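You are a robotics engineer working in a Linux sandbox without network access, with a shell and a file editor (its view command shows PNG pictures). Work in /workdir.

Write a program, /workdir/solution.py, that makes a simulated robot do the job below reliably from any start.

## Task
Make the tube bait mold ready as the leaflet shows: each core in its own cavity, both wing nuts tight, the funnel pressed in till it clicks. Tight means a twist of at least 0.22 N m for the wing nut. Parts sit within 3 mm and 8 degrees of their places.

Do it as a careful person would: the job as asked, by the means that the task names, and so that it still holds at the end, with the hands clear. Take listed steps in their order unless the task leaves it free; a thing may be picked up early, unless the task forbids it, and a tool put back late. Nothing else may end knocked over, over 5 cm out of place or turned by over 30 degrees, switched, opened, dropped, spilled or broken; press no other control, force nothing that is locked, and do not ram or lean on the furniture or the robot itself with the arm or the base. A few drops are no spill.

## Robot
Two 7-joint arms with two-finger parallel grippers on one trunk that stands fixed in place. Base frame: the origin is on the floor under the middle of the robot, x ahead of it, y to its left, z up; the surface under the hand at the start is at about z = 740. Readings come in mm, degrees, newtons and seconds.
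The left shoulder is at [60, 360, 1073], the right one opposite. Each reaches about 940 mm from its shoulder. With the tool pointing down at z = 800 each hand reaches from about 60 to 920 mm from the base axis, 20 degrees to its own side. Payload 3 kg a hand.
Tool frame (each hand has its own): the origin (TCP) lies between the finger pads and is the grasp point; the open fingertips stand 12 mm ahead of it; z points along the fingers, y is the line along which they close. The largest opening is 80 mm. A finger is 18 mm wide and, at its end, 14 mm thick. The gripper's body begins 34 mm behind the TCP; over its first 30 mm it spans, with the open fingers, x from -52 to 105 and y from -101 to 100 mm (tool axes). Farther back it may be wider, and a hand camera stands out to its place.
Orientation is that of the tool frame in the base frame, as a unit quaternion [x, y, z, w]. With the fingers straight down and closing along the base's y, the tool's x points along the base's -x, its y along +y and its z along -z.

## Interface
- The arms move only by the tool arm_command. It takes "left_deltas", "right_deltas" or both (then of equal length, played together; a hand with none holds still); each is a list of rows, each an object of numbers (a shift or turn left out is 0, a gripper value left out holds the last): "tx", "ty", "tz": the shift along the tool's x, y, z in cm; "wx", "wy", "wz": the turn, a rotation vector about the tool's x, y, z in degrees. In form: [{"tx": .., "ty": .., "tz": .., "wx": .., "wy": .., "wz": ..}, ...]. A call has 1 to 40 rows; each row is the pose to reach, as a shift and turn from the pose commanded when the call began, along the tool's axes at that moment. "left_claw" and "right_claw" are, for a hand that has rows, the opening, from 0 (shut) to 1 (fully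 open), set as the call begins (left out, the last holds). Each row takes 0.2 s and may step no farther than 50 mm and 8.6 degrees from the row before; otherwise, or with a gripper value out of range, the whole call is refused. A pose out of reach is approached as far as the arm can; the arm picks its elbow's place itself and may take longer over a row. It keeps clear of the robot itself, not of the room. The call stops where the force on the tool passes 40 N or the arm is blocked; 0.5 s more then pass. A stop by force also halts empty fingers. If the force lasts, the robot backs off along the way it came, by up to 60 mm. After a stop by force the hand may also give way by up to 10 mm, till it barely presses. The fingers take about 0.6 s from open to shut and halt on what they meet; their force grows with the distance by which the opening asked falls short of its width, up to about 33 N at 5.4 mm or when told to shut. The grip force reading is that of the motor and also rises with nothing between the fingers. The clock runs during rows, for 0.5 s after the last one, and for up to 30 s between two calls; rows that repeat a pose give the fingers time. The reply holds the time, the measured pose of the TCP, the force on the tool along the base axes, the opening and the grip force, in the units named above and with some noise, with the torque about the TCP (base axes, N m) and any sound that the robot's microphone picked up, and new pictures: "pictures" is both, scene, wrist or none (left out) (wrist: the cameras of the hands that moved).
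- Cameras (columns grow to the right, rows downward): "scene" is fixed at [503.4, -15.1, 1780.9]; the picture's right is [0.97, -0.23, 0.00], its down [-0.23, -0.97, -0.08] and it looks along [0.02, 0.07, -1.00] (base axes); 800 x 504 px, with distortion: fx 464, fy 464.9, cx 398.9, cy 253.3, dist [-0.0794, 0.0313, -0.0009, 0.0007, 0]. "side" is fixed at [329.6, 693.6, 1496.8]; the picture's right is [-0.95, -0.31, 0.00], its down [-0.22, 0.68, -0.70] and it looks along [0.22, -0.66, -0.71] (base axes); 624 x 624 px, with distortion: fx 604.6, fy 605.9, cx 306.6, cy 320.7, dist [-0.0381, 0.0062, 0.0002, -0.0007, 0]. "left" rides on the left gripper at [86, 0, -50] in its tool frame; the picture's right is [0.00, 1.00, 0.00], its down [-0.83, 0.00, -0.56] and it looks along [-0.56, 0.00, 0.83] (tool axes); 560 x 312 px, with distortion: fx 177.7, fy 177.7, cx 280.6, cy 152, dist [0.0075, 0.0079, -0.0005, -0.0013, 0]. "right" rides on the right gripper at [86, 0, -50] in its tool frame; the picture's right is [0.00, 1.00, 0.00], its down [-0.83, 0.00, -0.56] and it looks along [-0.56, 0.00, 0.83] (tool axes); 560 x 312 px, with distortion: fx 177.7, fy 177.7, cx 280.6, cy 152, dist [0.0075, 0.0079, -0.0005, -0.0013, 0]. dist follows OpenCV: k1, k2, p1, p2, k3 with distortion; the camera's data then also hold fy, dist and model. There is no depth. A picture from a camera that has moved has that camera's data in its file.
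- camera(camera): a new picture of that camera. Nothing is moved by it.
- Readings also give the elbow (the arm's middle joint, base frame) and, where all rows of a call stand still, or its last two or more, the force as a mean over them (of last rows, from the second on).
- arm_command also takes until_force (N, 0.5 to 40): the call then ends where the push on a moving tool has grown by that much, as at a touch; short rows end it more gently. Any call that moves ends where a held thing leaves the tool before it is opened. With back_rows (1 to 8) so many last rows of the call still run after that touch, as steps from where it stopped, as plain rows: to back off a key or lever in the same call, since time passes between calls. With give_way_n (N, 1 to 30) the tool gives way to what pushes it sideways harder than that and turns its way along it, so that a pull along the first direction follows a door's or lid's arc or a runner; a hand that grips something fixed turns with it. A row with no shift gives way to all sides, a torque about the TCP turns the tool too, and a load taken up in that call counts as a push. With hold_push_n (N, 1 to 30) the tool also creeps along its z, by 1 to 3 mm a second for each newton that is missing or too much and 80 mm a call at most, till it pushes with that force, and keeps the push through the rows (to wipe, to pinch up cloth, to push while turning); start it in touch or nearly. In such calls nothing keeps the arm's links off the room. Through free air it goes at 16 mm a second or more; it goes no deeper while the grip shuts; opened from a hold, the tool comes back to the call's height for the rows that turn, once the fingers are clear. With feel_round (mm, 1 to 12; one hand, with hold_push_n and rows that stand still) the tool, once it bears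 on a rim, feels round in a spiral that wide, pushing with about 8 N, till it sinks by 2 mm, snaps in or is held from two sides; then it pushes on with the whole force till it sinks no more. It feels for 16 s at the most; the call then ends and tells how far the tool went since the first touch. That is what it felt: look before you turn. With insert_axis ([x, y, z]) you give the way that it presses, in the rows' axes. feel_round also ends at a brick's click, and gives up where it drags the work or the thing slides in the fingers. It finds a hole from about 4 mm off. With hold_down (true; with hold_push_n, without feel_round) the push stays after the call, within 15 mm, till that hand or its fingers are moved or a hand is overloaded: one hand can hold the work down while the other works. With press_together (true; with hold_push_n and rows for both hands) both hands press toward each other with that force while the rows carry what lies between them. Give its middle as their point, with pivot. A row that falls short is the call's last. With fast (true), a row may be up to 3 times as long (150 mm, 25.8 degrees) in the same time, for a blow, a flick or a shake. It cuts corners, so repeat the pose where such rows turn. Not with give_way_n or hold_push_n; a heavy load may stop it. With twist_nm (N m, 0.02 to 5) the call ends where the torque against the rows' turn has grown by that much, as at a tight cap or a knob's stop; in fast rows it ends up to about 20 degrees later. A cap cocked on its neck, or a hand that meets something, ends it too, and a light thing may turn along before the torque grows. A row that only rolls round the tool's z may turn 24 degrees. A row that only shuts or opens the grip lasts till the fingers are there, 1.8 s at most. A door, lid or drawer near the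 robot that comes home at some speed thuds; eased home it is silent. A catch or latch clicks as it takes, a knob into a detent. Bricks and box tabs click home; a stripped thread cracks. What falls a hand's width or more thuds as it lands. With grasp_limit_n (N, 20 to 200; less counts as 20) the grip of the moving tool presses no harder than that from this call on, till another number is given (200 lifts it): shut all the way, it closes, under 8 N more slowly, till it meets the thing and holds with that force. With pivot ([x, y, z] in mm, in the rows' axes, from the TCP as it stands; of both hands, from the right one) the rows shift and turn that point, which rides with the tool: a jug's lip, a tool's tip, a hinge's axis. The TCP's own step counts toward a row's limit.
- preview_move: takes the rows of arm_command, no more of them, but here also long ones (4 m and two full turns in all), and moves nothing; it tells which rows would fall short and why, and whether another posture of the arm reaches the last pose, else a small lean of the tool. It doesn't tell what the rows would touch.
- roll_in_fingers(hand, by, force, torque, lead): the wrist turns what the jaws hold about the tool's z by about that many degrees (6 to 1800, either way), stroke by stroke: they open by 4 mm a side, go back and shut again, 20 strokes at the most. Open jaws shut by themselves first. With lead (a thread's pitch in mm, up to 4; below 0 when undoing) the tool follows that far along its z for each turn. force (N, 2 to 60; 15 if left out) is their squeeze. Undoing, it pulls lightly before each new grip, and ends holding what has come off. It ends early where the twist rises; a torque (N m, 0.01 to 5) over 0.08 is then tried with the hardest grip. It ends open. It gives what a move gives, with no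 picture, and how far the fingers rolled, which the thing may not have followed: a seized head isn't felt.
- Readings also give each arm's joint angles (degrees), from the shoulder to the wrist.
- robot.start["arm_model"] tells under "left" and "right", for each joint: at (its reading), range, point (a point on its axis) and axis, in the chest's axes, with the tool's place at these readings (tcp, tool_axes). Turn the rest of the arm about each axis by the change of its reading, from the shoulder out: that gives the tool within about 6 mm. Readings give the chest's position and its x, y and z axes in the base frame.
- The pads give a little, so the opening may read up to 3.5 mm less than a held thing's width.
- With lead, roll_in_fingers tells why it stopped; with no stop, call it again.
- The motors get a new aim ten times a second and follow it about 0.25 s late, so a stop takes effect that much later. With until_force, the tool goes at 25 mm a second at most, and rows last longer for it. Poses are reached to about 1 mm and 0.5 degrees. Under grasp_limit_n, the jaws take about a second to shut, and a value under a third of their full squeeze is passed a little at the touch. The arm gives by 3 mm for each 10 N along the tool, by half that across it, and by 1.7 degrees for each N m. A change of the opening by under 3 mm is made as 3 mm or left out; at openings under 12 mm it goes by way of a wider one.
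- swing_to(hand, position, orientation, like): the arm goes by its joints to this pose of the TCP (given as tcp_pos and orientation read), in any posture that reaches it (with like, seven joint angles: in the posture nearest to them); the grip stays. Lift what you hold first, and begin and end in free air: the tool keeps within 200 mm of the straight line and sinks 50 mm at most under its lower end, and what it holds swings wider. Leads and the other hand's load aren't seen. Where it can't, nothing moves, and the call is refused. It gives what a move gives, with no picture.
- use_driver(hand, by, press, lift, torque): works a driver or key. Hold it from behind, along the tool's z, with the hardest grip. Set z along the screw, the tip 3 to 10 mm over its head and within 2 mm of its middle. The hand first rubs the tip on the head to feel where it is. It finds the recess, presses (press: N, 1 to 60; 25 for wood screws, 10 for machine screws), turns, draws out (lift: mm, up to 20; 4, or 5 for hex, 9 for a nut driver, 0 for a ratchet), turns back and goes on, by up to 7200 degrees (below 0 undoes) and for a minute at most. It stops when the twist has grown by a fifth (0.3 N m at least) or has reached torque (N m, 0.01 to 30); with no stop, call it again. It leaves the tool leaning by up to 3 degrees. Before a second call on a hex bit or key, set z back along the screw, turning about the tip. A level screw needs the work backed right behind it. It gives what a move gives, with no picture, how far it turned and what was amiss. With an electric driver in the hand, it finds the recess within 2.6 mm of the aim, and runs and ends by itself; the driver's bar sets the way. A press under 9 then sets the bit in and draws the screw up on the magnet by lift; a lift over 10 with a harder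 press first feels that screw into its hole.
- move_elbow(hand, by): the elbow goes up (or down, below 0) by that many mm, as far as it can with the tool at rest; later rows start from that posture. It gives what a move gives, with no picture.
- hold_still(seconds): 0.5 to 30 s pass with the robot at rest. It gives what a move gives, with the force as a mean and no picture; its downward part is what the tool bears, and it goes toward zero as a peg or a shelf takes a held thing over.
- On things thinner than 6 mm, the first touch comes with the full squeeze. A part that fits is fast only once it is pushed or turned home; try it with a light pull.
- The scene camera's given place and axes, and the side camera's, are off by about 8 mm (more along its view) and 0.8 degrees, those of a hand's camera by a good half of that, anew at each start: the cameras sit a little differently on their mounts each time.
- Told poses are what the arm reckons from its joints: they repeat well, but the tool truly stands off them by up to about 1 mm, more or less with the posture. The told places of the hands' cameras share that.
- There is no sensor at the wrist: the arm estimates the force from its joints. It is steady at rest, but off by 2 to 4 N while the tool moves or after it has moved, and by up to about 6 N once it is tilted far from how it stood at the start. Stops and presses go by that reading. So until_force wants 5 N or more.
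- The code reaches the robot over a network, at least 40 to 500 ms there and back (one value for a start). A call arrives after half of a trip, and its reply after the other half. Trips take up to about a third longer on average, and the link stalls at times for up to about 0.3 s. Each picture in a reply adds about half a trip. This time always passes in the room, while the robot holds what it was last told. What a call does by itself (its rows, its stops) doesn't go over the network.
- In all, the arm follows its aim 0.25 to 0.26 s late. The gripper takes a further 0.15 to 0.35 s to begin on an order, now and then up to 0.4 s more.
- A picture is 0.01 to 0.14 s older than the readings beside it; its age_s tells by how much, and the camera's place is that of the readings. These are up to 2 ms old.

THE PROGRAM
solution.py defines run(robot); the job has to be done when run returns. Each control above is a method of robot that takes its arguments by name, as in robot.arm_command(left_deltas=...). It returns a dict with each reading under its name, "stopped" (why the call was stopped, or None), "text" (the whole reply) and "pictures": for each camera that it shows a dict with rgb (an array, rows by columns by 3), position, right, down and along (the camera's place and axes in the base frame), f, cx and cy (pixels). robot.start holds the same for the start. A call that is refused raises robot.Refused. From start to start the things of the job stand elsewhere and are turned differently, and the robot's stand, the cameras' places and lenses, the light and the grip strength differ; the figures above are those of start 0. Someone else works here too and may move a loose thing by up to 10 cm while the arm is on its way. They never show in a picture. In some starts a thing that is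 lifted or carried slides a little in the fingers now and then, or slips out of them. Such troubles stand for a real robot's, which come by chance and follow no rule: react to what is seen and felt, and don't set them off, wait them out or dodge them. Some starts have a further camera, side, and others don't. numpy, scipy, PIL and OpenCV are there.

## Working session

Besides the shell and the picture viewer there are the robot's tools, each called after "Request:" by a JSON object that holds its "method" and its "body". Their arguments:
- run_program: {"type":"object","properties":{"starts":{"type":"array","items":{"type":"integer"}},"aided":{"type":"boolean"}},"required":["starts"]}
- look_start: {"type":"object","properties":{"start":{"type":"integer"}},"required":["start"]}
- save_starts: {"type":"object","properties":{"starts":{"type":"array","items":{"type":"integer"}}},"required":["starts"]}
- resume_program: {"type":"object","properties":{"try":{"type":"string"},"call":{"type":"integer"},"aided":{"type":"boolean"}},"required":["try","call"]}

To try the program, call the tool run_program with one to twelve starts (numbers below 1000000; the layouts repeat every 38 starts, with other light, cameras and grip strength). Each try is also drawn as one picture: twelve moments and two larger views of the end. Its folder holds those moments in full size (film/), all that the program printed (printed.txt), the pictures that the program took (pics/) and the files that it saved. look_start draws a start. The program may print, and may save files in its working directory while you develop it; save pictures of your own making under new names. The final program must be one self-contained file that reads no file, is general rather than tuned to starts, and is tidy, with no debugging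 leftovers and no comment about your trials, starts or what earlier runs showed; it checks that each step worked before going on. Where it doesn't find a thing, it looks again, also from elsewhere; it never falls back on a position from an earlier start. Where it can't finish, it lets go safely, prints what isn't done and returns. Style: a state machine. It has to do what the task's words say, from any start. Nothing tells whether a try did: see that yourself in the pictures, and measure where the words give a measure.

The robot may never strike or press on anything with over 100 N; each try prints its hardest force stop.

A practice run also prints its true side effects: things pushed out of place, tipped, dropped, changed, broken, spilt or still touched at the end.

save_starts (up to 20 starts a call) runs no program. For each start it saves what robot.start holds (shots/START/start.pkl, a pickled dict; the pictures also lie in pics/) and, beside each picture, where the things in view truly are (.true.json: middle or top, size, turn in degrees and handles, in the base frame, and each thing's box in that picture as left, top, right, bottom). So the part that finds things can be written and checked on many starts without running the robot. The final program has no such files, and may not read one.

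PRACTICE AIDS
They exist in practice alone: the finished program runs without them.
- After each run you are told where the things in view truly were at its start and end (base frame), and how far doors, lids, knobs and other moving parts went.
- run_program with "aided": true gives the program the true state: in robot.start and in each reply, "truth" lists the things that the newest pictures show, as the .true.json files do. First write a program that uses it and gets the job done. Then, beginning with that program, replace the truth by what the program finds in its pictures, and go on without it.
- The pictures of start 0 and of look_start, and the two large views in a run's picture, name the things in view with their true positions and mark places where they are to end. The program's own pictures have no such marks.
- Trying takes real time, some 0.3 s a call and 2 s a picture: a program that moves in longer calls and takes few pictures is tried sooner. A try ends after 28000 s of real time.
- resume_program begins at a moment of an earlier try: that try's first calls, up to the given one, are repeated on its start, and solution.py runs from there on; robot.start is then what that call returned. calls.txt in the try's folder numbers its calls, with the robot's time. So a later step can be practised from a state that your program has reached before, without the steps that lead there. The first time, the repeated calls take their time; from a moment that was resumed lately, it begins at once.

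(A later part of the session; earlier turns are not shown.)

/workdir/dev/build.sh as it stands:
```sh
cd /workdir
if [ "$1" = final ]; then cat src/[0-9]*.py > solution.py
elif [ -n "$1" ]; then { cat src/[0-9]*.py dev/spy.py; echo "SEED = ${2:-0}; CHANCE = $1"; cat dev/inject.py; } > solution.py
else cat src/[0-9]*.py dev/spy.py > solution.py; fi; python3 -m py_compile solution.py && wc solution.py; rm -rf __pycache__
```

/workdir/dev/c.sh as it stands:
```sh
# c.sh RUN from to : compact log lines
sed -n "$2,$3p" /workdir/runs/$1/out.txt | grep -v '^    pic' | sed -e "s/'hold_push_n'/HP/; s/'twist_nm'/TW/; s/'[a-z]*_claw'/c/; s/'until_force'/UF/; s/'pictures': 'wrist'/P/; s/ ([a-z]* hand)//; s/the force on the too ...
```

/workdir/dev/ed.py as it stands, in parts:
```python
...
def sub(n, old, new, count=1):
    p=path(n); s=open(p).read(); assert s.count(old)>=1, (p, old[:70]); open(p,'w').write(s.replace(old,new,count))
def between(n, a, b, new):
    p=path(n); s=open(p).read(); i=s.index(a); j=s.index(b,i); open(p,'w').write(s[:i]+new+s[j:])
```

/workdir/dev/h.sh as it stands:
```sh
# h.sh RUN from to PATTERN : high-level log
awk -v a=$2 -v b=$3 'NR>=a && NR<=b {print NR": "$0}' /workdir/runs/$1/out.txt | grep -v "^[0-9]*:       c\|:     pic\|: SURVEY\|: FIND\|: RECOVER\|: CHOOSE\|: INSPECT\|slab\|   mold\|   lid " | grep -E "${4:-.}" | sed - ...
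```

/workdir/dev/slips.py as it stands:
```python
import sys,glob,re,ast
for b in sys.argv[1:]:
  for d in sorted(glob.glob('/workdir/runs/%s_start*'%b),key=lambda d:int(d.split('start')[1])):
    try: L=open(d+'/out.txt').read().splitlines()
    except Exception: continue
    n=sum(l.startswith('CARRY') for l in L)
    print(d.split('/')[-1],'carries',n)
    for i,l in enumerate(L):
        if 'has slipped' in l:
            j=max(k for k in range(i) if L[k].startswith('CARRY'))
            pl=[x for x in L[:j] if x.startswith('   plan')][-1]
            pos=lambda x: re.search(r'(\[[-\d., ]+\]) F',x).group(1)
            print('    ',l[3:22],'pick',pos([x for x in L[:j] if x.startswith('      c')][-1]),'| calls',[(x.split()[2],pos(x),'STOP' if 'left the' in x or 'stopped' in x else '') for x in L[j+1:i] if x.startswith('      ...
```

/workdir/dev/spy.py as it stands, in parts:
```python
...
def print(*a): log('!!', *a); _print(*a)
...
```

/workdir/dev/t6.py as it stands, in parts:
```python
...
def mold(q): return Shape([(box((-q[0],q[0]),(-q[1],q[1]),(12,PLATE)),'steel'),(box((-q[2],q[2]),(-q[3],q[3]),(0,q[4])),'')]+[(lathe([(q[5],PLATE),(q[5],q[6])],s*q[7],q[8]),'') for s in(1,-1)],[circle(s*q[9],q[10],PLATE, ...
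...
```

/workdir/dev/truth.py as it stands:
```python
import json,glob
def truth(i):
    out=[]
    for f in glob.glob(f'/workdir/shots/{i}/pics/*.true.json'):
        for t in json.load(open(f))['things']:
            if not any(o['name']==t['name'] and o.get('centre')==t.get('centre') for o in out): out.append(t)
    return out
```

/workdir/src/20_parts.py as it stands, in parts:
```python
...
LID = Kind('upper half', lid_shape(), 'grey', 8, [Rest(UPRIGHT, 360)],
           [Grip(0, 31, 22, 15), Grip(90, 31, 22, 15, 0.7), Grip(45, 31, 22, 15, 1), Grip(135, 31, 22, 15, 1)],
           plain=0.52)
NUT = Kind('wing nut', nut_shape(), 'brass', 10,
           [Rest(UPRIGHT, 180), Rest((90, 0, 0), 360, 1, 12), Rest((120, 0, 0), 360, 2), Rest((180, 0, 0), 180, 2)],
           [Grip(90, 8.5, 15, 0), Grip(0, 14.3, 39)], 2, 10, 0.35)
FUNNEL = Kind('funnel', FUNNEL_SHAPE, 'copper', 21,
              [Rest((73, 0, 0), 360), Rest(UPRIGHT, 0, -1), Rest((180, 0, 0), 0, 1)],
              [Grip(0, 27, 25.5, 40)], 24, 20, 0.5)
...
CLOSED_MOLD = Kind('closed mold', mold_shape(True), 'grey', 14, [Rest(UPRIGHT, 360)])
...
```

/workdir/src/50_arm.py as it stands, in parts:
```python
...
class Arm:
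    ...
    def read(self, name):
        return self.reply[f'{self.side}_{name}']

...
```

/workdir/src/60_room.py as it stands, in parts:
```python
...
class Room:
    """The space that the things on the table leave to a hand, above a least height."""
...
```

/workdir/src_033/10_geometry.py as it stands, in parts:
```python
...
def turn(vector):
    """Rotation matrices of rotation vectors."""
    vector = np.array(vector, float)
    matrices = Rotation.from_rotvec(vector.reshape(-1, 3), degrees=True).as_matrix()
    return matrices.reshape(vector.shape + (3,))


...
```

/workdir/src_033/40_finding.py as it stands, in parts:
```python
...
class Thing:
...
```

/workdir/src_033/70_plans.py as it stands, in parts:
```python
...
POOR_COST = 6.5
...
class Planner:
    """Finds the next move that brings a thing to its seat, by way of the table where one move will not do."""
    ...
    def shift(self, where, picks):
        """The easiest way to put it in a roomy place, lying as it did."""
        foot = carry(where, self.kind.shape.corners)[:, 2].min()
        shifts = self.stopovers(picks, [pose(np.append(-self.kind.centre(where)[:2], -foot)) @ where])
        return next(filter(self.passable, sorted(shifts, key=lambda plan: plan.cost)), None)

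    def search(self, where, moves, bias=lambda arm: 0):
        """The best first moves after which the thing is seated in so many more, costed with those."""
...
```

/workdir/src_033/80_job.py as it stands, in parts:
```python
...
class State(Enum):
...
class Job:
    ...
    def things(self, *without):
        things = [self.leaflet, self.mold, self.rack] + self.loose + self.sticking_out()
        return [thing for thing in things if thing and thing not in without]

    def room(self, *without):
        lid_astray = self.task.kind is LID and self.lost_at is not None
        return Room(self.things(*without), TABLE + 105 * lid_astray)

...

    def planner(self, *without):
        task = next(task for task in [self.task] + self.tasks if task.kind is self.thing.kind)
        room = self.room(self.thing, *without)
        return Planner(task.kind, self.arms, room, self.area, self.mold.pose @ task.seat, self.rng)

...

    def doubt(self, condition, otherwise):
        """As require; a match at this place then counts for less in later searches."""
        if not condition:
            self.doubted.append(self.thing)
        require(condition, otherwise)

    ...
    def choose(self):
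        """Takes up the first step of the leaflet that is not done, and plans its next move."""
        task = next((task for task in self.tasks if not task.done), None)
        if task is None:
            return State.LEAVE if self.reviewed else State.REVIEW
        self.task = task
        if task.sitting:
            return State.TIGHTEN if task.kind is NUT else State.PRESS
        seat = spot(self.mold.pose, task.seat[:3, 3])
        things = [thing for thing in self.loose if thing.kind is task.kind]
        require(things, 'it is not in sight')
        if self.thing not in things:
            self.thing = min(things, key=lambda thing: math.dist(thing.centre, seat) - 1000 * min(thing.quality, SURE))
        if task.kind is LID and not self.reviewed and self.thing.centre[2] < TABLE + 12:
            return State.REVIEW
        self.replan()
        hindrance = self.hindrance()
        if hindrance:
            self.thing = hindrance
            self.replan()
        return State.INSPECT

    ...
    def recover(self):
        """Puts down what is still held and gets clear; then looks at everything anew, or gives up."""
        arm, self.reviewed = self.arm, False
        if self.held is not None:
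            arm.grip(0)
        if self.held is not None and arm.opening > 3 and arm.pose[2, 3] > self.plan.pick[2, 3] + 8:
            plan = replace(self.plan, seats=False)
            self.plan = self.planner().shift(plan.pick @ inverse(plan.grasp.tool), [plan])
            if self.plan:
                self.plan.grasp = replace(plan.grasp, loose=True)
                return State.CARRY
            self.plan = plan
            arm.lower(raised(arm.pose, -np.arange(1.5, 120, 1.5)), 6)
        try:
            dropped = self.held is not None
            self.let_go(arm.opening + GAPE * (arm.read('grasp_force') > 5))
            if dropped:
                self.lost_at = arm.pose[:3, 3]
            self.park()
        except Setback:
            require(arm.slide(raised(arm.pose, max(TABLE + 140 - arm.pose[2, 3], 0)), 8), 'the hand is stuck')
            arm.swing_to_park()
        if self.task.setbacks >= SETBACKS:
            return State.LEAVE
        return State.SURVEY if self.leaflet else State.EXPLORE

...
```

```bash
cd /workdir; python3 - <<'E'
exec(open('dev/ed.py').read())
between(80,"    def planner(self, *without):","    def doubt(",'''    def planner(self, thing, room=None):
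        task = next(task for task in [self.task] + self.tasks if task.kind is thing.kind)
        return Planner(task.kind, self.arms, room or self.room(thing), self.area, self.mold.pose @ task.seat, self.rng)

    def replan(self, favourite=None):
        """Plans the next move of the thing in view. Nothing is seated before its turn."""
        thing = self.thing
        early = thing.kind is not self.task.kind or thing.kind is LID and not self.reviewed
        self.plan = self.planner(thing).plan(thing.pose, favourite, 0.7 * self.unrest, int(early), not self.task.moves)

    def hindrance(self):
        """A loose thing that had better be moved first, as it leaves no way or only a poor one to take this one."""
        if self.plan and not (self.plan.grasp.loose and self.plan.cost > POOR_COST):
            return None
        thing = self.thing
        for other in sorted(self.loose, key=lambda other: math.dist(other.centre, thing.centre))[1:4]:
            if math.dist(other.centre, thing.centre) < 140 + other.kind.radius:
                plan = self.planner(thing, self.room(thing, other)).plan(thing.pose)
                if plan and not (self.plan and plan.grasp.loose and plan.cost > self.plan.cost - 1.5):
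                    return other
        return None

    def hemmed_in(self, lid):
        """A thing for a later step that had better be moved now, as it is hard to get at once the mold is closed."""
        for thing in (thing for thing in self.loose if thing.kind in (NUT, FUNNEL)):
            closed = Room(self.things(thing, lid) + [Thing(CLOSED_MOLD, self.mold.pose)])
            later = self.planner(thing, closed).plan(thing.pose, patient=False)
            if not later or later.grasp.loose:
                now = self.planner(thing).plan(thing.pose, fewest=1)
                if now and not (later and now.grasp.loose and now.cost > later.cost - 0.2):
                    return thing
        return None

''')
sub(80,'''            return State.REVIEW
        self.replan()
''','''            self.thing = self.hemmed_in(self.thing)
            if self.thing is None:
                return State.REVIEW
        self.replan()
''')
sub(80,"self.planner().shift(","self.planner(self.thing).shift(")
E
grep -n "planner(" src/80_job.py dev/spy.py dev/t11.py dev/gym*.py dev/inject.py | cut -c1-170; cat dev/t11.py; grep -n "class Thing" -A22 src/*.py | cut -c1-140
```

```text
src/80_job.py:140:    def planner(self, thing, room=None):
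src/80_job.py:148:        self.plan = self.planner(thing).plan(thing.pose, favourite, 0.7 * self.unrest, int(early), not self.task.moves)
src/80_job.py:157:                plan = self.planner(thing, self.room(thing, other)).plan(thing.pose)
src/80_job.py:166:            later = self.planner(thing, closed).plan(thing.pose, patient=False)
src/80_job.py:168:                now = self.planner(thing).plan(thing.pose, fewest=1)
src/80_job.py:599:            self.plan = self.planner(self.thing).shift(plan.pick @ inverse(plan.grasp.tool), [plan])
dev/gym2.py:16:    P = self.planner(); where = self.thing.pose; G = self.thing.kind.loose_grasps(where)
exec(open('/workdir/dev/lib.py').read())
from truth import truth
import types
def seat_of(kind,k,M):
    if kind in CORES: return M@pose((*POCKETS[CORES.index(kind)],PLATE-8))
    if kind is PIN: return M@pose((*DOWELS[k],PLATE-11))
    if kind is LID: return M@pose((0,0,PLATE))
    if kind is NUT: return M@pose((*STUDS[k],51))
    if kind is FUNNEL: return M@pose((*SPRUE,LID_TOP-9))
def layout(i):
    T=true_things(truth(i)); M=[t for t in T if t.kind is MOLD]
    if not M: return None
    M=M[0]
    if not any(t.kind is LEAFLET for t in T):
        x=max(M.pose[0,3]+175,max(t.centre[0] for t in T if abs(t.centre[1]-M.pose[1,3]-30)<230)+60)
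        T.append(Thing(LEAFLET,flat_pose(x,M.pose[1,3]+30,TABLE,-90)))
    area=np.zeros(CHART_SIZE,np.uint8); a=cell_of(M.pose[:2,3]+(-240,-520)); b=cell_of(M.pose[:2,3]+(450,480)); area[a[0]:b[0],a[1]:b[1]]=1
    return T,M,area
if __name__=='__main__':
  for i in map(int,sys.argv[1:]):
    s=pickle.load(open(f'shots/{i}/start.pkl','rb')); robot=types.SimpleNamespace(start=s)
    arms=[Arm(robot,h) for h in('left','right')]
    L=layout(i)
    if not L: continue
    T,M,area=L; out=[]
    rng=np.random.default_rng(0); t00=time.time()
    jobs=[(k,0) for k in CORES]+[(PIN,0),(PIN,1),(LID,0),(NUT,0),(NUT,1),(FUNNEL,0)]; done=set()
    for kind,k in jobs:
        t=[t for t in T if t.kind is kind and t not in done][0]; txt=kind.name[:3]+':'
        for n in range(5):
            t0=time.time(); seat=seat_of(kind,k,M.pose); P=Planner(kind,arms,Room([o for o in T if o is not t]),area,seat,rng); p=P.plan(t.pose)
            if not p: txt+='NONE(%d,%d)'%tuple(t.centre[:2]); t.pose=seat; break
            txt+='%s%.1f%s%s'%(p.arm.side[0],p.cost,'L' if p.grasp.loose else '','(%.0fs)'%(time.time()-t0) if time.time()-t0>4 else '')
            t.pose=p.goal
            if p.seats: break
        done.add(t); out.append(txt)
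    print(i,' '.join(out),'%.0fs'%(time.time()-t00),flush=True)
src/40_finding.py:12:class Thing:
src/40_finding.py-13-    kind: Kind
src/40_finding.py-14-    pose: np.ndarray
src/40_finding.py-15-    quality: float = 0.0
src/40_finding.py-16-    score: float = 0.0
src/40_finding.py-17-
src/40_finding.py-18-    @property
src/40_finding.py-19-    def centre(self):
src/40_finding.py-20-        return self.kind.centre(self.pose)
src/40_finding.py-21-
src/40_finding.py-22-    @property
src/40_finding.py-23-    def solids(self):
src/40_finding.py-24-        return [carry(self.pose, corners) for corners, _ in self.kind.shape.solids]
src/40_finding.py-25-
src/40_finding.py-26-
src/40_finding.py-27-def chart_places():
src/40_finding.py-28-    return grid(*map(np.arange, CHART_SIZE)).reshape(*CHART_SIZE, 2) * CELL + CHART_CORNER
src/40_finding.py-29-
src/40_finding.py-30-
src/40_finding.py-31-def cell_of(xy):
src/40_finding.py-32-    return np.clip(np.round((np.asarray(xy)[..., :2] - CHART_CORNER) / CELL).astype(int), 0, np.array(CHART_SIZE) - 1)
src/40_finding.py-33-
src/40_finding.py-34-
```

```bash
cd /workdir; sed -i 's/P = self.planner();/P = self.planner(self.thing);/' dev/gym2.py; (OMP_NUM_THREADS=1 python3 dev/t11.py $(seq 0 2 37) > /tmp/a.txt &  OMP_NUM_THREADS=1 python3 dev/t11.py $(seq 1 2 37) > /tmp/b.txt; wait); cat /tmp/a.txt /tmp/b.txt | sort -n | awk '{o=$1; for(i=2;i<=NF;i++) if($i ~ /L|NONE|[lr][4-9]\./ || i==NF) o=o" "$i; printf "%s | ", o}'
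```

```text
0 win:r0.7L(4s)r4.5l0.0 win:r5.9(5s)r4.4l0.0 17s | 2 win:l5.9(5s)l4.4l0.0 win:l4.5l0.0 12s | 3 win:l4.5r0.0 win:r5.9(4s)l4.4r0.0 14s | 4 win:l4.5l0.0 win:l4.7r0.0 fun:r5.4r1.3 9s | 5 win:l4.7l0.0 win:r4.5l0.0 7s | 6 win:r4.6l0.0 win:r4.8r0.0 9s | 7 win:r5.9(4s)l4.4l0.0 win:r4.4l0.0 13s | 8 win:l4.6l0.0 win:r4.4l0.0 8s | 9 win:r8.6r4.4r0.0 win:r4.5r0.0 fun:r9.5l1.4 12s | 10 win:l1.3Ll4.5l0.0 win:r4.4l0.0 15s | 11 win:r4.7l0.0 win:l4.5r0.0 fun:r3.7Ll1.3 11s | 12 win:r4.6r0.0 win:l4.5l0.0 7s | 13 win:l4.7l0.0 win:r6.0(4s)r4.4r0.0 fun:r4.0(10s)l1.3 23s | 14 win:r4.9l0.0 win:r7.1(4s)r4.4l0.0 12s | 15 win:l3.7L(5s)l4.4l0.0 win:r5.9(5s)r4.4r0.0 17s | 16 win:r5.5r0.0 win:r4.9r0.0 6s | 17 win:r6.6r4.4l0.0 win:l6.2(4s)r4.4r0.0 fun:r4.6l1.3 16s | 18 win:l4.6l0.0 win:r4.8l0.0 7s | 19 win:l5.9l4.4l0.0 win:l4.9r0.4 9s | 20 win:r7.8Ll4.4r0.0 win:r6.0r4.4r0.0 fun:r5.5l1.3 14s | 21 win:r4.6r0.0 win:l5.9(5s)l4.4r0.0 15s | 23 win:r6.9r4.4l0.0 win:r4.5r0.0 14s | 24 win:l4.4r0.0 win:l4.4l0.0 9s | 25 win:r4.4r0.0 win:l4.6l0.0 9s | 26 win:l6.0(6s)r4.5l0.0 win:r5.4Ll4.5r0.0 14s | 27 win:r4.4l0.0 win:r5.9(5s)r4.4l0.0 12s | 28 win:l5.9(5s)l4.4l0.0 win:r4.7l0.0 11s | 29 win:l5.7l0.0 win:r4.4r0.0 9s | 30 win:l5.7l0.0 win:r4.4l0.0 7s | 31 win:r4.4l0.0 win:r7.6l4.5l0.0 12s | 32 win:r4.4l0.0 win:l4.5r0.0 7s | 33 win:l4.4r0.0 win:l4.4l0.0 8s | 34 win:l5.6r0.0 win:r4.9r0.0 5s | 35 win:r4.4l0.0 win:r4.6Lr4.9l0.0 10s | 37 win:r4.5l0.0 win:l6.0(7s)r4.5l0.0 15s | 
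```

```bash
cd /workdir; sh dev/build.sh; awk 'length>120' src/*.py
```

```text
  2124  12665 105205 solution.py
```

Request:
{"method": "run_program", "body": {"starts": [134,210,248,152,163,167,178,187], "aided": true}}

```text
start 134: the program ran to its end; ended at 1564 s after 605 calls; force stops 0; side effects: none; picture: runs/036_start134/film.png
truly, at the start (base frame, mm): mold core middle [561.0, 185.0, 751.0], turned -47.0 degrees; mold core middle [543.0, -21.0, 751.0], turned -112.0 degrees; mold core middle [613.0, -168.0, 751.0], turned -145.0 degrees; mold core middle [852.0, 61.0, 751.0], turned -155.0 degrees; dowel pin middle [782.0, -227.0, 753.0], turned 73.0 degrees; dowel pin middle [527.0, -233.0, 753.0], turned 15.0 degrees; upper mold half middle [678.0, -377.0, 763.0], turned -119.0 degrees; wing nut middle [879.0, -27.0, 748.0], turned 130.0 degrees; wing nut middle [806.0, -456.0, 748.0], turned 158.0 degrees; sprue funnel middle [844.0, -125.0, 751.0], turned -133.0 degrees
truly, at the end (base frame, mm): mold core middle [701.0, -28.0, 771.0], turned -90.0 degrees; mold core middle [704.0, -56.0, 771.0], turned -91.0 degrees; mold core middle [706.0, -84.0, 771.0], turned -89.0 degrees; mold core middle [708.0, -112.0, 771.0], turned -91.0 degrees; dowel pin middle [750.0, -2.0, 770.0], turned 28.0 degrees; dowel pin middle [750.0, -138.0, 770.0], turned 31.0 degrees; upper mold half middle [721.0, -69.0, 791.0], turned -90.0 degrees; wing nut middle [714.0, -2.0, 795.0], turned 136.0 degrees; wing nut middle [714.0, -138.0, 795.0], turned 138.0 degrees; sprue funnel middle [755.0, -69.0, 791.0], turned 154.0 degrees
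The mold is ready.

start 210: the program ran to its end; ended at 2296 s after 811 calls; force stops 0; side effects: none; picture: runs/036_start210/film.png
truly, at the start (base frame, mm): mold core middle [561.0, 185.0, 751.0], turned -47.0 degrees; mold core middle [543.0, -20.0, 751.0], turned -112.0 degrees; mold core middle [613.0, -168.0, 751.0], turned -145.0 degrees; mold core middle [852.0, 61.0, 751.0], turned -155.0 degrees; dowel pin middle [782.0, -227.0, 753.0], turned 73.0 degrees; dowel pin middle [527.0, -232.0, 753.0], turned 15.0 degrees; upper mold half middle [678.0, -377.0, 763.0], turned -119.0 degrees; wing nut middle [879.0, -26.0, 748.0], turned 130.0 degrees; wing nut middle [806.0, -456.0, 748.0], turned 158.0 degrees; sprue funnel middle [844.0, -125.0, 751.0], turned -133.0 degrees
truly, at the end (base frame, mm): mold core middle [701.0, -28.0, 771.0], turned -90.0 degrees; mold core middle [704.0, -55.0, 771.0], turned -90.0 degrees; mold core middle [706.0, -83.0, 771.0], turned -88.0 degrees; mold core middle [709.0, -111.0, 771.0], turned -89.0 degrees; dowel pin middle [750.0, -2.0, 770.0], turned 118.0 degrees; dowel pin middle [750.0, -138.0, 770.0], turned 90.0 degrees; upper mold half middle [720.0, -70.0, 791.0], turned -90.0 degrees; wing nut middle [714.0, -2.0, 795.0], turned -8.0 degrees; wing nut middle [714.0, -138.0, 795.0], turned 176.0 degrees; sprue funnel middle [754.0, -70.0, 791.0], turned -115.0 degrees
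yellow core: it has slipped
funnel: it has slipped
funnel: it has slipped
The mold is ready.

start 248: the program ran to its end; ended at 1748 s after 678 calls; force stops 0; side effects: none; picture: runs/036_start248/film.png
truly, at the start (base frame, mm): mold core middle [561.0, 185.0, 751.0], turned -47.0 degrees; mold core middle [543.0, -20.0, 751.0], turned -112.0 degrees; mold core middle [613.0, -168.0, 751.0], turned -145.0 degrees; mold core middle [852.0, 61.0, 751.0], turned -155.0 degrees; dowel pin middle [782.0, -227.0, 753.0], turned 73.0 degrees; dowel pin middle [527.0, -232.0, 753.0], turned 15.0 degrees; upper mold half middle [678.0, -377.0, 763.0], turned -119.0 degrees; wing nut middle [879.0, -26.0, 748.0], turned 130.0 degrees; wing nut middle [806.0, -456.0, 748.0], turned 158.0 degrees; sprue funnel middle [844.0, -125.0, 751.0], turned -133.0 degrees; pin rack middle [815.0, -330.0, 748.0], turned -90.0 degrees
truly, at the end (base frame, mm): mold core middle [701.0, -27.0, 771.0], turned -90.0 degrees; mold core middle [704.0, -56.0, 771.0], turned -89.0 degrees; mold core middle [706.0, -83.0, 771.0], turned -89.0 degrees; mold core middle [708.0, -112.0, 771.0], turned -90.0 degrees; dowel pin middle [750.0, -2.0, 770.0], turned 133.0 degrees; dowel pin middle [750.0, -138.0, 770.0], turned 90.0 degrees; upper mold half middle [720.0, -70.0, 791.0], turned -90.0 degrees; wing nut middle [714.0, -2.0, 795.0], turned -15.0 degrees; wing nut middle [714.0, -138.0, 795.0], turned -15.0 degrees; sprue funnel middle [754.0, -69.0, 791.0], turned 135.0 degrees
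upper half: it is no longer where it was
The mold is ready.

start 152: the program ran to its end; ended at 1916 s after 771 calls; force stops 0; side effects: none; picture: runs/036_start152/film.png
truly, at the start (base frame, mm): mold core middle [747.0, 138.0, 751.0], turned -3.0 degrees; mold core middle [671.0, 266.0, 751.0], turned -146.0 degrees; mold core middle [715.0, 84.0, 751.0], turned -67.0 degrees; mold core middle [676.0, 357.0, 751.0], turned 18.0 degrees; dowel pin middle [579.0, -48.0, 753.0], turned -130.0 degrees; dowel pin middle [357.0, -71.0, 753.0], turned -152.0 degrees; upper mold half middle [489.0, -163.0, 763.0], turned -174.0 degrees; wing nut middle [753.0, -127.0, 748.0], turned -39.0 degrees; wing nut middle [505.0, -6.0, 748.0], turned -158.0 degrees; sprue funnel middle [403.0, 118.0, 751.0], turned -116.0 degrees; pin rack middle [665.0, -130.0, 748.0], turned -90.0 degrees; mold leaflet middle [902.0, 141.0, 873.0], turned -83.0 degrees
truly, at the end (base frame, mm): mold core middle [551.0, 172.0, 771.0], turned -90.0 degrees; mold core middle [553.0, 144.0, 771.0], turned -91.0 degrees; mold core middle [556.0, 116.0, 771.0], turned -90.0 degrees; mold core middle [558.0, 88.0, 771.0], turned -91.0 degrees; dowel pin middle [600.0, 198.0, 770.0], turned 81.0 degrees; dowel pin middle [600.0, 62.0, 770.0], turned 68.0 degrees; upper mold half middle [571.0, 130.0, 791.0], turned -90.0 degrees; wing nut middle [564.0, 62.0, 795.0], turned -39.0 degrees; wing nut middle [564.0, 198.0, 795.0], turned -47.0 degrees; sprue funnel middle [605.0, 130.0, 791.0], turned -180.0 degrees
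red core: it has slipped
second dowel pin: it has slipped
The mold is ready.

start 163: the program ran to its end; ended at 1563 s after 634 calls; force stops 1, the hardest at 40 N; side effects: none; picture: runs/036_start163/film.png
truly, at the start (base frame, mm): mold core middle [567.0, 3.0, 751.0], turned 128.0 degrees; mold core middle [870.0, 72.0, 751.0], turned -114.0 degrees; mold core middle [617.0, -107.0, 751.0], turned 17.0 degrees; mold core middle [724.0, 185.0, 751.0], turned 29.0 degrees; dowel pin middle [553.0, 48.0, 753.0], turned 178.0 degrees; dowel pin middle [883.0, -82.0, 753.0], turned -150.0 degrees; upper mold half middle [642.0, -255.0, 763.0], turned 72.0 degrees; wing nut middle [703.0, -392.0, 748.0], turned 84.0 degrees; wing nut middle [532.0, -223.0, 748.0], turned -136.0 degrees; sprue funnel middle [822.0, -42.0, 751.0], turned 95.0 degrees
truly, at the end (base frame, mm): mold core middle [701.0, 22.0, 771.0], turned -90.0 degrees; mold core middle [704.0, -6.0, 771.0], turned -91.0 degrees; mold core middle [706.0, -34.0, 771.0], turned -90.0 degrees; mold core middle [708.0, -62.0, 771.0], turned -90.0 degrees; dowel pin middle [750.0, -88.0, 770.0], turned -171.0 degrees; dowel pin middle [750.0, 48.0, 770.0], turned 180.0 degrees; upper mold half middle [720.0, -20.0, 791.0], turned -89.0 degrees; wing nut middle [714.0, -88.0, 795.0], turned 55.0 degrees; wing nut middle [714.0, 48.0, 795.0], turned 126.0 degrees; sprue funnel middle [754.0, -19.0, 791.0], turned -13.0 degrees
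second wing nut: the fingers did not get hold of its hub
The mold is ready.

start 167: the program ran to its end; ended at 2339 s after 953 calls; force stops 0; side effects: none; picture: runs/036_start167/film.png
truly, at the start (base frame, mm): mold core middle [718.0, 249.0, 751.0], turned 120.0 degrees; mold core middle [551.0, 112.0, 751.0], turned 137.0 degrees; mold core middle [710.0, 345.0, 751.0], turned 58.0 degrees; mold core middle [645.0, 162.0, 751.0], turned 86.0 degrees; dowel pin middle [834.0, -190.0, 753.0], turned -162.0 degrees; dowel pin middle [777.0, -5.0, 753.0], turned -19.0 degrees; upper mold half middle [603.0, -368.0, 763.0], turned -13.0 degrees; wing nut middle [589.0, -48.0, 748.0], turned 33.0 degrees; wing nut middle [556.0, -144.0, 748.0], turned 179.0 degrees; sprue funnel middle [789.0, 73.0, 751.0], turned 35.0 degrees; pin rack middle [765.0, -280.0, 748.0], turned -90.0 degrees
truly, at the end (base frame, mm): mold core middle [651.0, 22.0, 771.0], turned -90.0 degrees; mold core middle [653.0, -5.0, 771.0], turned -90.0 degrees; mold core middle [656.0, -34.0, 771.0], turned -89.0 degrees; mold core middle [659.0, -62.0, 771.0], turned -91.0 degrees; dowel pin middle [700.0, -88.0, 770.0], turned -24.0 degrees; dowel pin middle [700.0, 49.0, 770.0], turned -81.0 degrees; upper mold half middle [670.0, -20.0, 791.0], turned -90.0 degrees; wing nut middle [664.0, 48.0, 795.0], turned -46.0 degrees; wing nut middle [664.0, -88.0, 795.0], turned -54.0 degrees; sprue funnel middle [704.0, -20.0, 791.0], turned -177.0 degrees
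yellow core: it is not where it was seen
blue core: it has slipped
blue core: it has slipped
blue core: it has slipped
first wing nut: it has slipped
The mold is ready.

start 178: the program ran to its end; ended at 1427 s after 575 calls; force stops 0; side effects: none; picture: runs/036_start178/film.png
truly, at the start (base frame, mm): mold core middle [566.0, -82.0, 751.0], turned 100.0 degrees; mold core middle [609.0, 308.0, 751.0], turned 41.0 degrees; mold core middle [777.0, 205.0, 751.0], turned 16.0 degrees; mold core middle [701.0, 264.0, 751.0], turned -91.0 degrees; dowel pin middle [820.0, -121.0, 753.0], turned -110.0 degrees; dowel pin middle [667.0, -75.0, 753.0], turned -3.0 degrees; upper mold half middle [624.0, -234.0, 763.0], turned 124.0 degrees; wing nut middle [591.0, 121.0, 748.0], turned 132.0 degrees; wing nut middle [806.0, -53.0, 748.0], turned -150.0 degrees; sprue funnel middle [749.0, -355.0, 751.0], turned -101.0 degrees
truly, at the end (base frame, mm): mold core middle [701.0, 72.0, 771.0], turned -89.0 degrees; mold core middle [704.0, 44.0, 771.0], turned -90.0 degrees; mold core middle [706.0, 16.0, 771.0], turned -90.0 degrees; mold core middle [709.0, -12.0, 771.0], turned -91.0 degrees; dowel pin middle [750.0, -38.0, 770.0], turned 179.0 degrees; dowel pin middle [750.0, 98.0, 770.0], turned -46.0 degrees; upper mold half middle [720.0, 30.0, 791.0], turned -90.0 degrees; wing nut middle [714.0, 98.0, 795.0], turned 60.0 degrees; wing nut middle [714.0, -38.0, 795.0], turned -113.0 degrees; sprue funnel middle [754.0, 30.0, 791.0], turned -179.0 degrees
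The mold is ready.

start 187: the program ran to its end; ended at 1434 s after 568 calls; force stops 0; side effects: none; picture: runs/036_start187/film.png
truly, at the start (base frame, mm): mold core middle [742.0, 223.0, 751.0], turned 21.0 degrees; mold core middle [768.0, 360.0, 751.0], turned -12.0 degrees; mold core middle [589.0, 418.0, 751.0], turned 49.0 degrees; mold core middle [645.0, 196.0, 751.0], turned 150.0 degrees; dowel pin middle [738.0, -136.0, 753.0], turned 176.0 degrees; dowel pin middle [825.0, 71.0, 753.0], turned -5.0 degrees; upper mold half middle [579.0, 1.0, 763.0], turned -86.0 degrees; wing nut middle [598.0, -275.0, 748.0], turned 41.0 degrees; wing nut middle [741.0, -49.0, 748.0], turned -55.0 degrees; sprue funnel middle [589.0, -176.0, 751.0], turned -117.0 degrees; pin rack middle [815.0, -180.0, 748.0], turned -90.0 degrees
truly, at the end (base frame, mm): mold core middle [701.0, 122.0, 771.0], turned -90.0 degrees; mold core middle [704.0, 94.0, 771.0], turned -90.0 degrees; mold core middle [706.0, 66.0, 771.0], turned -90.0 degrees; mold core middle [708.0, 38.0, 771.0], turned -90.0 degrees; dowel pin middle [750.0, 12.0, 770.0], turned -100.0 degrees; dowel pin middle [750.0, 148.0, 770.0], turned -21.0 degrees; upper mold half middle [721.0, 81.0, 791.0], turned -90.0 degrees; wing nut middle [714.0, 12.0, 795.0], turned -56.0 degrees; wing nut middle [714.0, 148.0, 795.0], turned -47.0 degrees; sprue funnel middle [755.0, 81.0, 791.0], turned -165.0 degrees
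The mold is ready.
```

```bash
cd /workdir; n=$(grep -n "^!! second wing nut" runs/036_start163/out.txt | head -1 | cut -d: -f1); sh dev/c.sh 036_start163 $((n-22)) $((n+3)) "" 260
```

```text
c510 r 1  [713.8,-87.9,807.7] F [-0.3,-0.3,-2.0] Mz 0.1 w 50.0 q7 31 
c511 r 10  [713.9,-86.9,807.7] F [1.3,0.0,-0.7] Mz -0.05 w 50.0 q7 -130 
c512 r 2  [713.9,-87.3,801.8] F [1.9,0.2,0.7] Mz -0.07 w 50.0 q7 -130 
c513 r 2 {c: 0.0} [713.9,-87.5,801.9] F [1.9,0.5,0.6] Mz -0.07 w 13.8 q7 -130 
c514 r 23 {TW: 0.4} [713.4,-87.5,801.4] F [-2.8,-1.3,2.7] Mz 0.08 w 13.8 q7 31 
c515 r 2 {c: 0.62} [713.4,-87.5,801.3] F [0.9,-0.6,-0.4] Mz 0.05 w 49.8 q7 31 
c516 r 1  [714.3,-87.6,806.0] F [0.9,-0.3,-1.0] Mz 0.03 w 49.8 q7 31 
c517 r 10  [713.9,-87.6,806.0] F [-0.3,-0.5,0.2] Mz 0.03 w 49.8 q7 -130 
c518 r 2  [713.8,-87.6,802.3] F [0.3,-0.2,0.1] Mz 0.14 w 49.8 q7 -130 
c519 r 2 {c: 0.0} [713.9,-87.6,802.5] F [0.2,-0.1,-0.1] Mz 0.1 w 13.8 q7 -130 
c520 r 23 {TW: 0.4} [713.3,-87.3,801.8] F [-3.3,-0.8,2.7] Mz -0.01 w 13.8 q7 32 
c521 r 2 {c: 0.62} [713.3,-87.3,801.9] F [1.1,-0.2,-0.1] Mz -0.01 w 49.8 q7 32 
c522 r 1  [714.1,-87.3,805.3] F [0.9,0.0,-0.5] Mz 0.07 w 49.8 q7 31 
c523 r 10  [714.1,-87.2,806.2] F [0.5,0.8,-0.8] Mz -0.04 w 49.8 q7 -129 
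c524 r 2  [714.1,-87.3,801.4] F [0.2,0.9,-0.9] Mz -0.04 w 49.8 q7 -129 
c525 r 2 {c: 0.0} [714.1,-87.5,801.5] F [-0.1,0.7,-1.2] Mz -0.04 w 13.8 q7 -129 
c526 r 23 {TW: 0.4} [712.4,-86.0,800.6] F [3.2,1.2,-1.0] Mz -0.32 w 36.4 q7 -94 ['stops so far: 1,the hardest at 40 N','stopped in row 7: the force on the tool passed its limit at 40 N (the readings are from after the stop)']
c527 r 2 {c: 0.62} [712.4,-86.0,800.6] F [-0.2,0.1,-1.2] Mz -0.04 w 50.4 q7 -95 ['stops so far: 1,the hardest at 40 N']
c528 r 1  [712.4,-86.0,800.6] F [0.0,-0.1,-1.3] Mz -0.04 w 50.4 q7 -95 ['stops so far: 1,the hardest at 40 N']
c529 r 1  [712.4,-86.0,800.6] F [-0.2,-0.1,-1.3] Mz -0.04 w 50.4 q7 -95 ['stops so far: 1,the hardest at 40 N']
c530 r 1  [712.4,-86.0,800.6] F [-0.3,0.0,-1.5] Mz -0.04 w 50.4 q7 -95 ['stops so far: 1,the hardest at 40 N']
c531 r 2 {c: 0.0} [712.4,-86.0,800.6] F [0.4,0.8,-1.3] Mz -0.2 w 36.5 q7 -95 ['stops so far: 1,the hardest at 40 N']
!! second wing nut: the fingers did not get hold of its hub
RECOVER second wing nut  [call 531 clock 1320 real 1224]
c532 r 2 {c: 0.63} [712.4,-86.1,800.6] F [-0.1,0.0,-1.3] Mz -0.03 w 50.5 q7 -95 ['stops so far: 1,the hardest at 40 N']
c533 r 6  [712.1,-86.0,834.9] F [1.5,-0.3,-1.4] Mz 0.08 w 50.5 q7 -95 ['stops so far: 1,the hardest at 40 N']
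```

```bash
cd /workdir; n=$(grep -n "stops so far" runs/030_start120/out.txt | head -1 | cut -d: -f1); sh dev/c.sh 030_start120 $((n-12)) $((n+6)) "" 260
```

```text
c559 l 23 {TW: 0.4} [563.1,-38.7,801.7] F [-3.5,3.3,5.7] Mz 0.1 w 14.8 q7 -114 
c560 l 2 {c: 0.62} [563.0,-38.7,801.7] F [0.3,0.1,2.1] Mz 0.1 w 50.2 q7 -114 
c561 l 1  [564.0,-39.1,806.4] F [0.3,0.9,0.5] Mz -0.12 w 50.2 q7 -114 
c562 l 10  [564.2,-38.8,806.7] F [0.6,-0.3,1.1] Mz -0.07 w 50.2 q7 44 
c563 l 2  [563.3,-38.2,802.0] F [0.6,0.9,2.0] Mz 0.11 w 50.2 q7 43 
c564 l 2 {c: 0.0} [563.4,-38.4,802.1] F [0.2,0.1,1.4] Mz 0.13 w 14.8 q7 43 
c565 l 23 {TW: 0.4} [563.4,-38.5,801.7] F [0.2,0.6,5.2] Mz 0.15 w 14.8 q7 -114 
c566 l 2 {c: 0.62} [563.2,-38.4,800.5] F [0.8,1.5,1.1] Mz 0.13 w 49.8 q7 -114 
c567 l 1  [564.0,-39.1,807.5] F [-0.1,0.1,0.8] Mz -0.09 w 49.8 q7 -114 
c568 l 10  [563.9,-38.6,807.4] F [-0.5,-0.1,1.5] Mz -0.07 w 49.8 q7 44 
c569 l 2  [563.3,-38.7,802.4] F [1.4,0.8,1.6] Mz -0.02 w 49.8 q7 44 
c570 l 2 {c: 0.0} [563.4,-38.2,802.2] F [2.0,0.8,2.7] Mz -0.03 w 14.8 q7 44 
c571 l 23 {TW: 0.4} [560.6,-39.0,800.7] F [-1.6,-4.2,1.5] Mz -0.33 w 38.8 q7 -113 ['stops so far: 1,the hardest at 40 N','stopped in row 23: the force on the tool passed its limit at 40 N (the readings are from after the stop)']
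c572 l 2 {c: 0.62} [560.6,-39.1,800.7] F [-0.1,-0.1,1.3] Mz -0.18 w 49.8 q7 -113 ['stops so far: 1,the hardest at 40 N']
c573 l 1  [560.6,-39.1,800.8] F [-0.1,-0.2,1.3] Mz -0.17 w 49.8 q7 -113 ['stops so far: 1,the hardest at 40 N']
c574 l 1  [560.6,-39.1,800.7] F [-0.1,0.0,1.3] Mz -0.18 w 49.8 q7 -113 ['stops so far: 1,the hardest at 40 N']
c575 l 1  [560.6,-39.1,800.7] F [-0.1,0.0,1.2] Mz -0.18 w 49.8 q7 -113 ['stops so far: 1,the hardest at 40 N']
c576 l 2 {c: 0.0} [560.6,-39.1,800.9] F [-1.4,1.9,3.4] Mz -0.09 w 38.8 q7 -113 ['stops so far: 1,the hardest at 40 N']
c577 l 1  [562.1,-38.5,801.0] F [0.5,-6.7,0.3] Mz 0.39 w 38.8 q7 -117 ['stops so far: 1,the hardest at 40 N']
```

```bash
cd /workdir; cat > dev/t36.py <<'E'
import glob,re,sys,numpy as np
S=[];N=[]
for f in sorted(sum((glob.glob('/workdir/runs/%s_*/out.txt'%b) for b in sys.argv[1:]),[])):
    L=[l for l in open(f) if l.startswith('      c')]
    for i,l in enumerate(L):
        if 'twist_nm' in l:
            mz,w=map(float,re.search(r'Mz ([-\d.]+) w ([\d.]+)',l).groups()); m0,w0=map(float,re.search(r'Mz ([-\d.]+) w ([\d.]+)',L[i-1]).groups())
            if 'stopped in row' in l:
                n=0
                for k in L[i+6:i+50]:
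                    if 'claw' in k: break
                    n+=1
                S.append((round(w-w0,1),mz,m0,int(re.search(r'in row (\d+)',l).group(1)),n//4,f[14:26]))
            else: N.append((round(w-w0,1),mz,m0,f[14:26]))
print(len(S),len(N))
print(' '.join('%.1f/%.2f/%.2f/r%d/n%d'%s[:5] for s in sorted(S)))
a=np.array([n[:3] for n in N]); print('free strokes Mz end',a[:,1].mean(),a[:,1].std(),'start',a[:,2].mean(),a[:,2].std()); print(sorted(N)[-12:])
E
python3 dev/t36.py 030 031 032 036; grep -m3 "twist_nm.*stopped" runs/036_start134/out.txt | cut -c100-400
```

```text
65 732
-0.9/-0.23/-0.16/r23/n4 -0.9/-0.06/0.02/r22/n2 -0.9/0.12/0.05/r10/n3 -0.9/0.16/0.10/r11/n3 -0.9/0.18/0.21/r13/n1 -0.8/-0.16/-0.21/r8/n6 -0.8/-0.12/-0.11/r6/n5 -0.8/-0.06/0.08/r16/n3 -0.8/-0.05/-0.05/r13/n3 -0.8/-0.03/0.00/r9/n3 -0.8/0.09/-0.11/r5/n1 -0.8/0.11/0.06/r23/n3 -0.8/0.27/0.04/r23/n5 -0.7/-0.10/-0.03/r10/n3 -0.7/0.05/0.04/r8/n1 -0.7/0.08/0.06/r23/n4 -0.7/0.18/0.14/r13/n3 -0.7/0.26/0.26/r6/n2 -0.6/-0.12/-0.05/r7/n2 -0.6/-0.06/0.09/r20/n1 -0.6/0.07/-0.03/r7/n3 -0.6/0.18/0.12/r22/n3 -0.6/0.18/0.16/r20/n2 -0.6/0.22/0.21/r7/n1 -0.5/0.08/0.00/r9/n2 -0.5/0.18/0.15/r7/n1 -0.4/-0.03/-0.08/r5/n1 -0.4/0.08/0.13/r3/n3 -0.3/-0.09/-0.17/r8/n3 -0.3/0.05/-0.06/r4/n5 -0.2/-0.04/-0.19/r10/n3 0.0/-0.09/0.02/r10/n2 0.0/-0.08/0.06/r4/n2 0.0/-0.02/-0.10/r7/n4 0.0/-0.01/0.02/r6/n3 0.0/0.03/0.11/r3/n3 0.0/0.05/-0.16/r7/n10 0.0/0.07/-0.17/r5/n10 0.0/0.09/-0.07/r13/n10 0.0/0.10/0.22/r15/n1 0.0/0.11/0.07/r7/n6 0.0/0.16/0.24/r3/n1 0.0/0.19/0.24/r12/n4 0.0/0.25/0.13/r3/n4 0.1/0.28/0.20/r6/n4 0.2/-0.17/-0.10/r8/n3 0.2/-0.11/-0.25/r9/n2 0.2/0.04/0.02/r4/n2 0.2/0.06/0.02/r6/n3 0.2/0.09/0.10/r6/n3 0.2/0.16/0.12/r3/n3 0.2/0.21/0.15/r4/n4 0.2/0.26/0.05/r3/n4 0.2/0.29/0.02/r3/n5 0.2/0.30/0.15/r6/n3 0.3/-0.06/-0.02/r4/n1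 0.3/0.03/-0.06/r7/n1 0.3/0.14/0.01/r3/n3 0.3/0.16/0.11/r3/n2 0.3/0.24/0.21/r23/n4 0.3/0.32/-0.07/r9/n1 0.4/0.12/0.10/r4/n3 0.4/0.23/0.11/r23/n3 22.6/-0.32/-0.04/r7/n0 24.0/-0.33/-0.03/r23/n10
free strokes Mz end 0.06049180327868853 0.11462115640515626 start 0.04967213114754098 0.11117554493517481
[(0.0, 0.33, 0.32, '036_start187'), (0.0, 0.34, 0.07, '036_start187'), (0.0, 0.34, 0.1, '036_start187'), (0.0, 0.35, 0.09, '031_start130'), (0.0, 0.37, 0.2, '036_start248'), (0.0, 0.37, 0.37, '036_start187'), (0.0, 0.4, 0.21, '031_start130'), (0.0, 0.41, 0.28, '030_start115'), (0.2, 0.21, -0.05, '031_start123'), (0.3, 0.16, 0.07, '031_start130'), (0.4, 0.09, 0.12, '030_start120'), (0.4, 0.3, 0.19, '031_start126')]
   9  73  -9  52 -95] ['stopped in row 6 (right hand): the torque grew by the amount asked']
 46   9  92  -9  43 -94] ['stopped in row 6 (right hand): the torque grew by the amount asked']
```

```bash
cd /workdir; python3 dev/slips.py 036 2>&1 | cut -c1-260 | head -30; sh dev/h.sh 036_start167 1 2000 "^[0-9]*: (PICK|!!)|plan" 130 | grep -B3 "slipped" | head -30; sh dev/h.sh 036_start134 1 2000 "PICK|loose" 130 | sed -n 7,16p
```

```text
036_start134 carries 16
036_start152 carries 19
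     red core: it has sl pick [746.1, 124.9, 765.0] | calls [('23', '[607.0, 155.9, 813.9]', 'STOP')] True red core q1.05 [653.5 193.  747.8] yaw -83 tilt 90 
     second dowel pin: i pick [356.3, -71.9, 766.7] | calls [('24', '[430.3, -30.2, 829.8]', 'STOP')] True dowel pin q0.98 [426.2 -52.7 745. ] yaw 25 tilt 90 
036_start163 carries 14
036_start167 carries 22
     blue core: it has s pick [664.1, 161.6, 764.8] | calls [('24', '[655.4, 87.8, 830.2]', 'STOP')] True blue core q1.07 [669.1 151.9 748.1] yaw 136 tilt 90
     blue core: it has s pick [558.1, 220.2, 764.8] | calls [('24', '[558.1, 220.5, 810.2]', 'STOP')] True blue core q1.04 [580.4 202.3 747.5] yaw 132 tilt 90
     blue core: it has s pick [591.3, 221.4, 757.9] | calls [('24', '[588.4, 221.2, 831.0]', ''), ('20', '[586.1, 219.5, 781.6]', 'STOP')] False blue core q0.98 [604.3 237.5 747.7] yaw 58 tilt 90 
     first wing nut: it  pick [551.4, 190.6, 751.9] | calls [('17', '[618.1, 106.9, 816.5]', 'STOP')] True wing nut q1.05 [ 556.3 -143.4  747.6] yaw 179 tilt 
036_start178 carries 14
036_start187 carries 13
036_start210 carries 21
     yellow core: it has pick [529.5, -15.2, 765.3] | calls [('16', '[580.7, -27.4, 816.2]', 'STOP')] True yellow core q0.76 [563.  -27.8 751.3] yaw -102 tilt
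     funnel: it has slip pick [852.2, -117.2, 760.7] | calls [('24', '[594.9, 113.6, 841.1]', 'STOP')] False funnel q0.94 [573.1 106.8 757. ] yaw 0 tilt 180 | o
     funnel: it has slip pick [590.8, 119.6, 756.6] | calls [('24', '[593.6, 123.5, 806.1]', 'STOP')] False funnel q1.12 [537.  189.8 749.9] yaw -142 tilt 73 |
036_start248 carries 16
354: plan left cost 0.2 seats w 16 pick [664.2 162.1 764.9] lean [-10. 0.3] [ 9.9 -0.1]
365: plan left cost 0.2 seats w 16 pick [664.3 162.3 765. ] lean [-10. 0.1] [ 9.9 -0.1]
366: PICK blue core
378: !! blue core: it has slipped
--
521: plan right cost 0.1 seats w 16 pick [559. 220. 765.1] lean [ -0. -10.] [ 9.9 -0.1]
532: plan right cost 0.5 seats w 16 pick [558.2 219.7 764.8] lean [ 0.1 -5. ] [ 4.9 -0.1]
533: PICK blue core
543: !! blue core: it has slipped
626: plan left cost 5.6 to [570. 220. 751.5] w 16 pick [591.8 222.2 755.7] lean [-1.1 50. ] [ 0. 40.]
643: plan left cost 5.7 to [580. 220. 751.5] w 16 pick [591.2 221.6 758.4] lean [ 0.5 45. ] [ 0. 45.]
644: PICK blue core
655: !! blue core: it has slipped
--
1012: plan left cost 0.0 seats w 15 pick [550. 190. 754.] lean [ 0. -0.] [-0.1 -0.1]
1023: plan left cost 0.0 seats w 15 pick [551.7 190.4 753.8] lean [-0. 0.] [-0.1 -0.1]
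1024: PICK first wing nut
1035: !! first wing nut: it has slipped
363: PICK second pin
389: plan right cost 7.0 to [600. 120. 747.9] loose w 40 pick [875.1 -27.6 756.1] lean [ 21. -36.4] [-21. -36.4]
401: plan right cost 6.9 to [610. 130. 747.9] loose w 40 pick [875.8 -28.3 756.2] lean [ 21. -36.4] [-21. -36.4]
402: PICK upper half
445: PICK upper half
485: PICK first wing nut
520: PICK first wing nut
672: PICK second wing nut
699: PICK second wing nut
727: PICK second wing nut
```

```bash
cd /workdir; sh dev/build.sh final; cp solution.py dev/final_037.py; cp -r src src_037; diff dev/final_028.py solution.py | grep -c '^[<>]'; awk 'length>120' solution.py; grep -n -i "open(\|pickle\|truth\|debug\|trial\|start [0-9]\|layout\|TODO" solution.py; python3 -m pyflakes solution.py 2>&1 | head -3; diff src_033/80_job.py src/80_job.py
```

```text
 2049 11962 99726 solution.py
83
python3.13: No module named pyflakes
140,143c140,142
<     def planner(self, *without):
<         task = next(task for task in [self.task] + self.tasks if task.kind is self.thing.kind)
<         room = self.room(self.thing, *without)
<         return Planner(task.kind, self.arms, room, self.area, self.mold.pose @ task.seat, self.rng)
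---
>     def planner(self, thing, room=None):
>         task = next(task for task in [self.task] + self.tasks if task.kind is thing.kind)
>         return Planner(task.kind, self.arms, room or self.room(thing), self.area, self.mold.pose @ task.seat, self.rng)
147,148c146,148
<         early = self.thing.kind is not self.task.kind or self.task.kind is LID and not self.reviewed
<         self.plan = self.planner().plan(self.thing.pose, favourite, 0.7 * self.unrest, int(early), not self.task.moves)
---
>         thing = self.thing
>         early = thing.kind is not self.task.kind or thing.kind is LID and not self.reviewed
>         self.plan = self.planner(thing).plan(thing.pose, favourite, 0.7 * self.unrest, int(early), not self.task.moves)
154,156c154,157
<         for other in sorted(self.loose, key=lambda other: math.dist(other.centre, self.thing.centre))[1:4]:
<             if math.dist(other.centre, self.thing.centre) < 140 + other.kind.radius:
<                 plan = self.planner(other).plan(self.thing.pose)
---
>         thing = self.thing
>         for other in sorted(self.loose, key=lambda other: math.dist(other.centre, thing.centre))[1:4]:
>             if math.dist(other.centre, thing.centre) < 140 + other.kind.radius:
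>                 plan = self.planner(thing, self.room(thing, other)).plan(thing.pose)
160a162,172
>     def hemmed_in(self, lid):
>         """A thing for a later step that had better be moved now, as it is hard to get at once the mold is closed."""
>         for thing in (thing for thing in self.loose if thing.kind in (NUT, FUNNEL)):
>             closed = Room(self.things(thing, lid) + [Thing(CLOSED_MOLD, self.mold.pose)])
>             later = self.planner(thing, closed).plan(thing.pose, patient=False)
>             if not later or later.grasp.loose:
>                 now = self.planner(thing).plan(thing.pose, fewest=1)
>                 if now and not (later and now.grasp.loose and now.cost > later.cost - 0.2):
>                     return thing
>         return None
> 
386c398,400
<             return State.REVIEW
---
>             self.thing = self.hemmed_in(self.thing)
>             if self.thing is None:
>                 return State.REVIEW
585c599
<             self.plan = self.planner().shift(plan.pick @ inverse(plan.grasp.tool), [plan])
---
>             self.plan = self.planner(self.thing).shift(plan.pick @ inverse(plan.grasp.tool), [plan])
```

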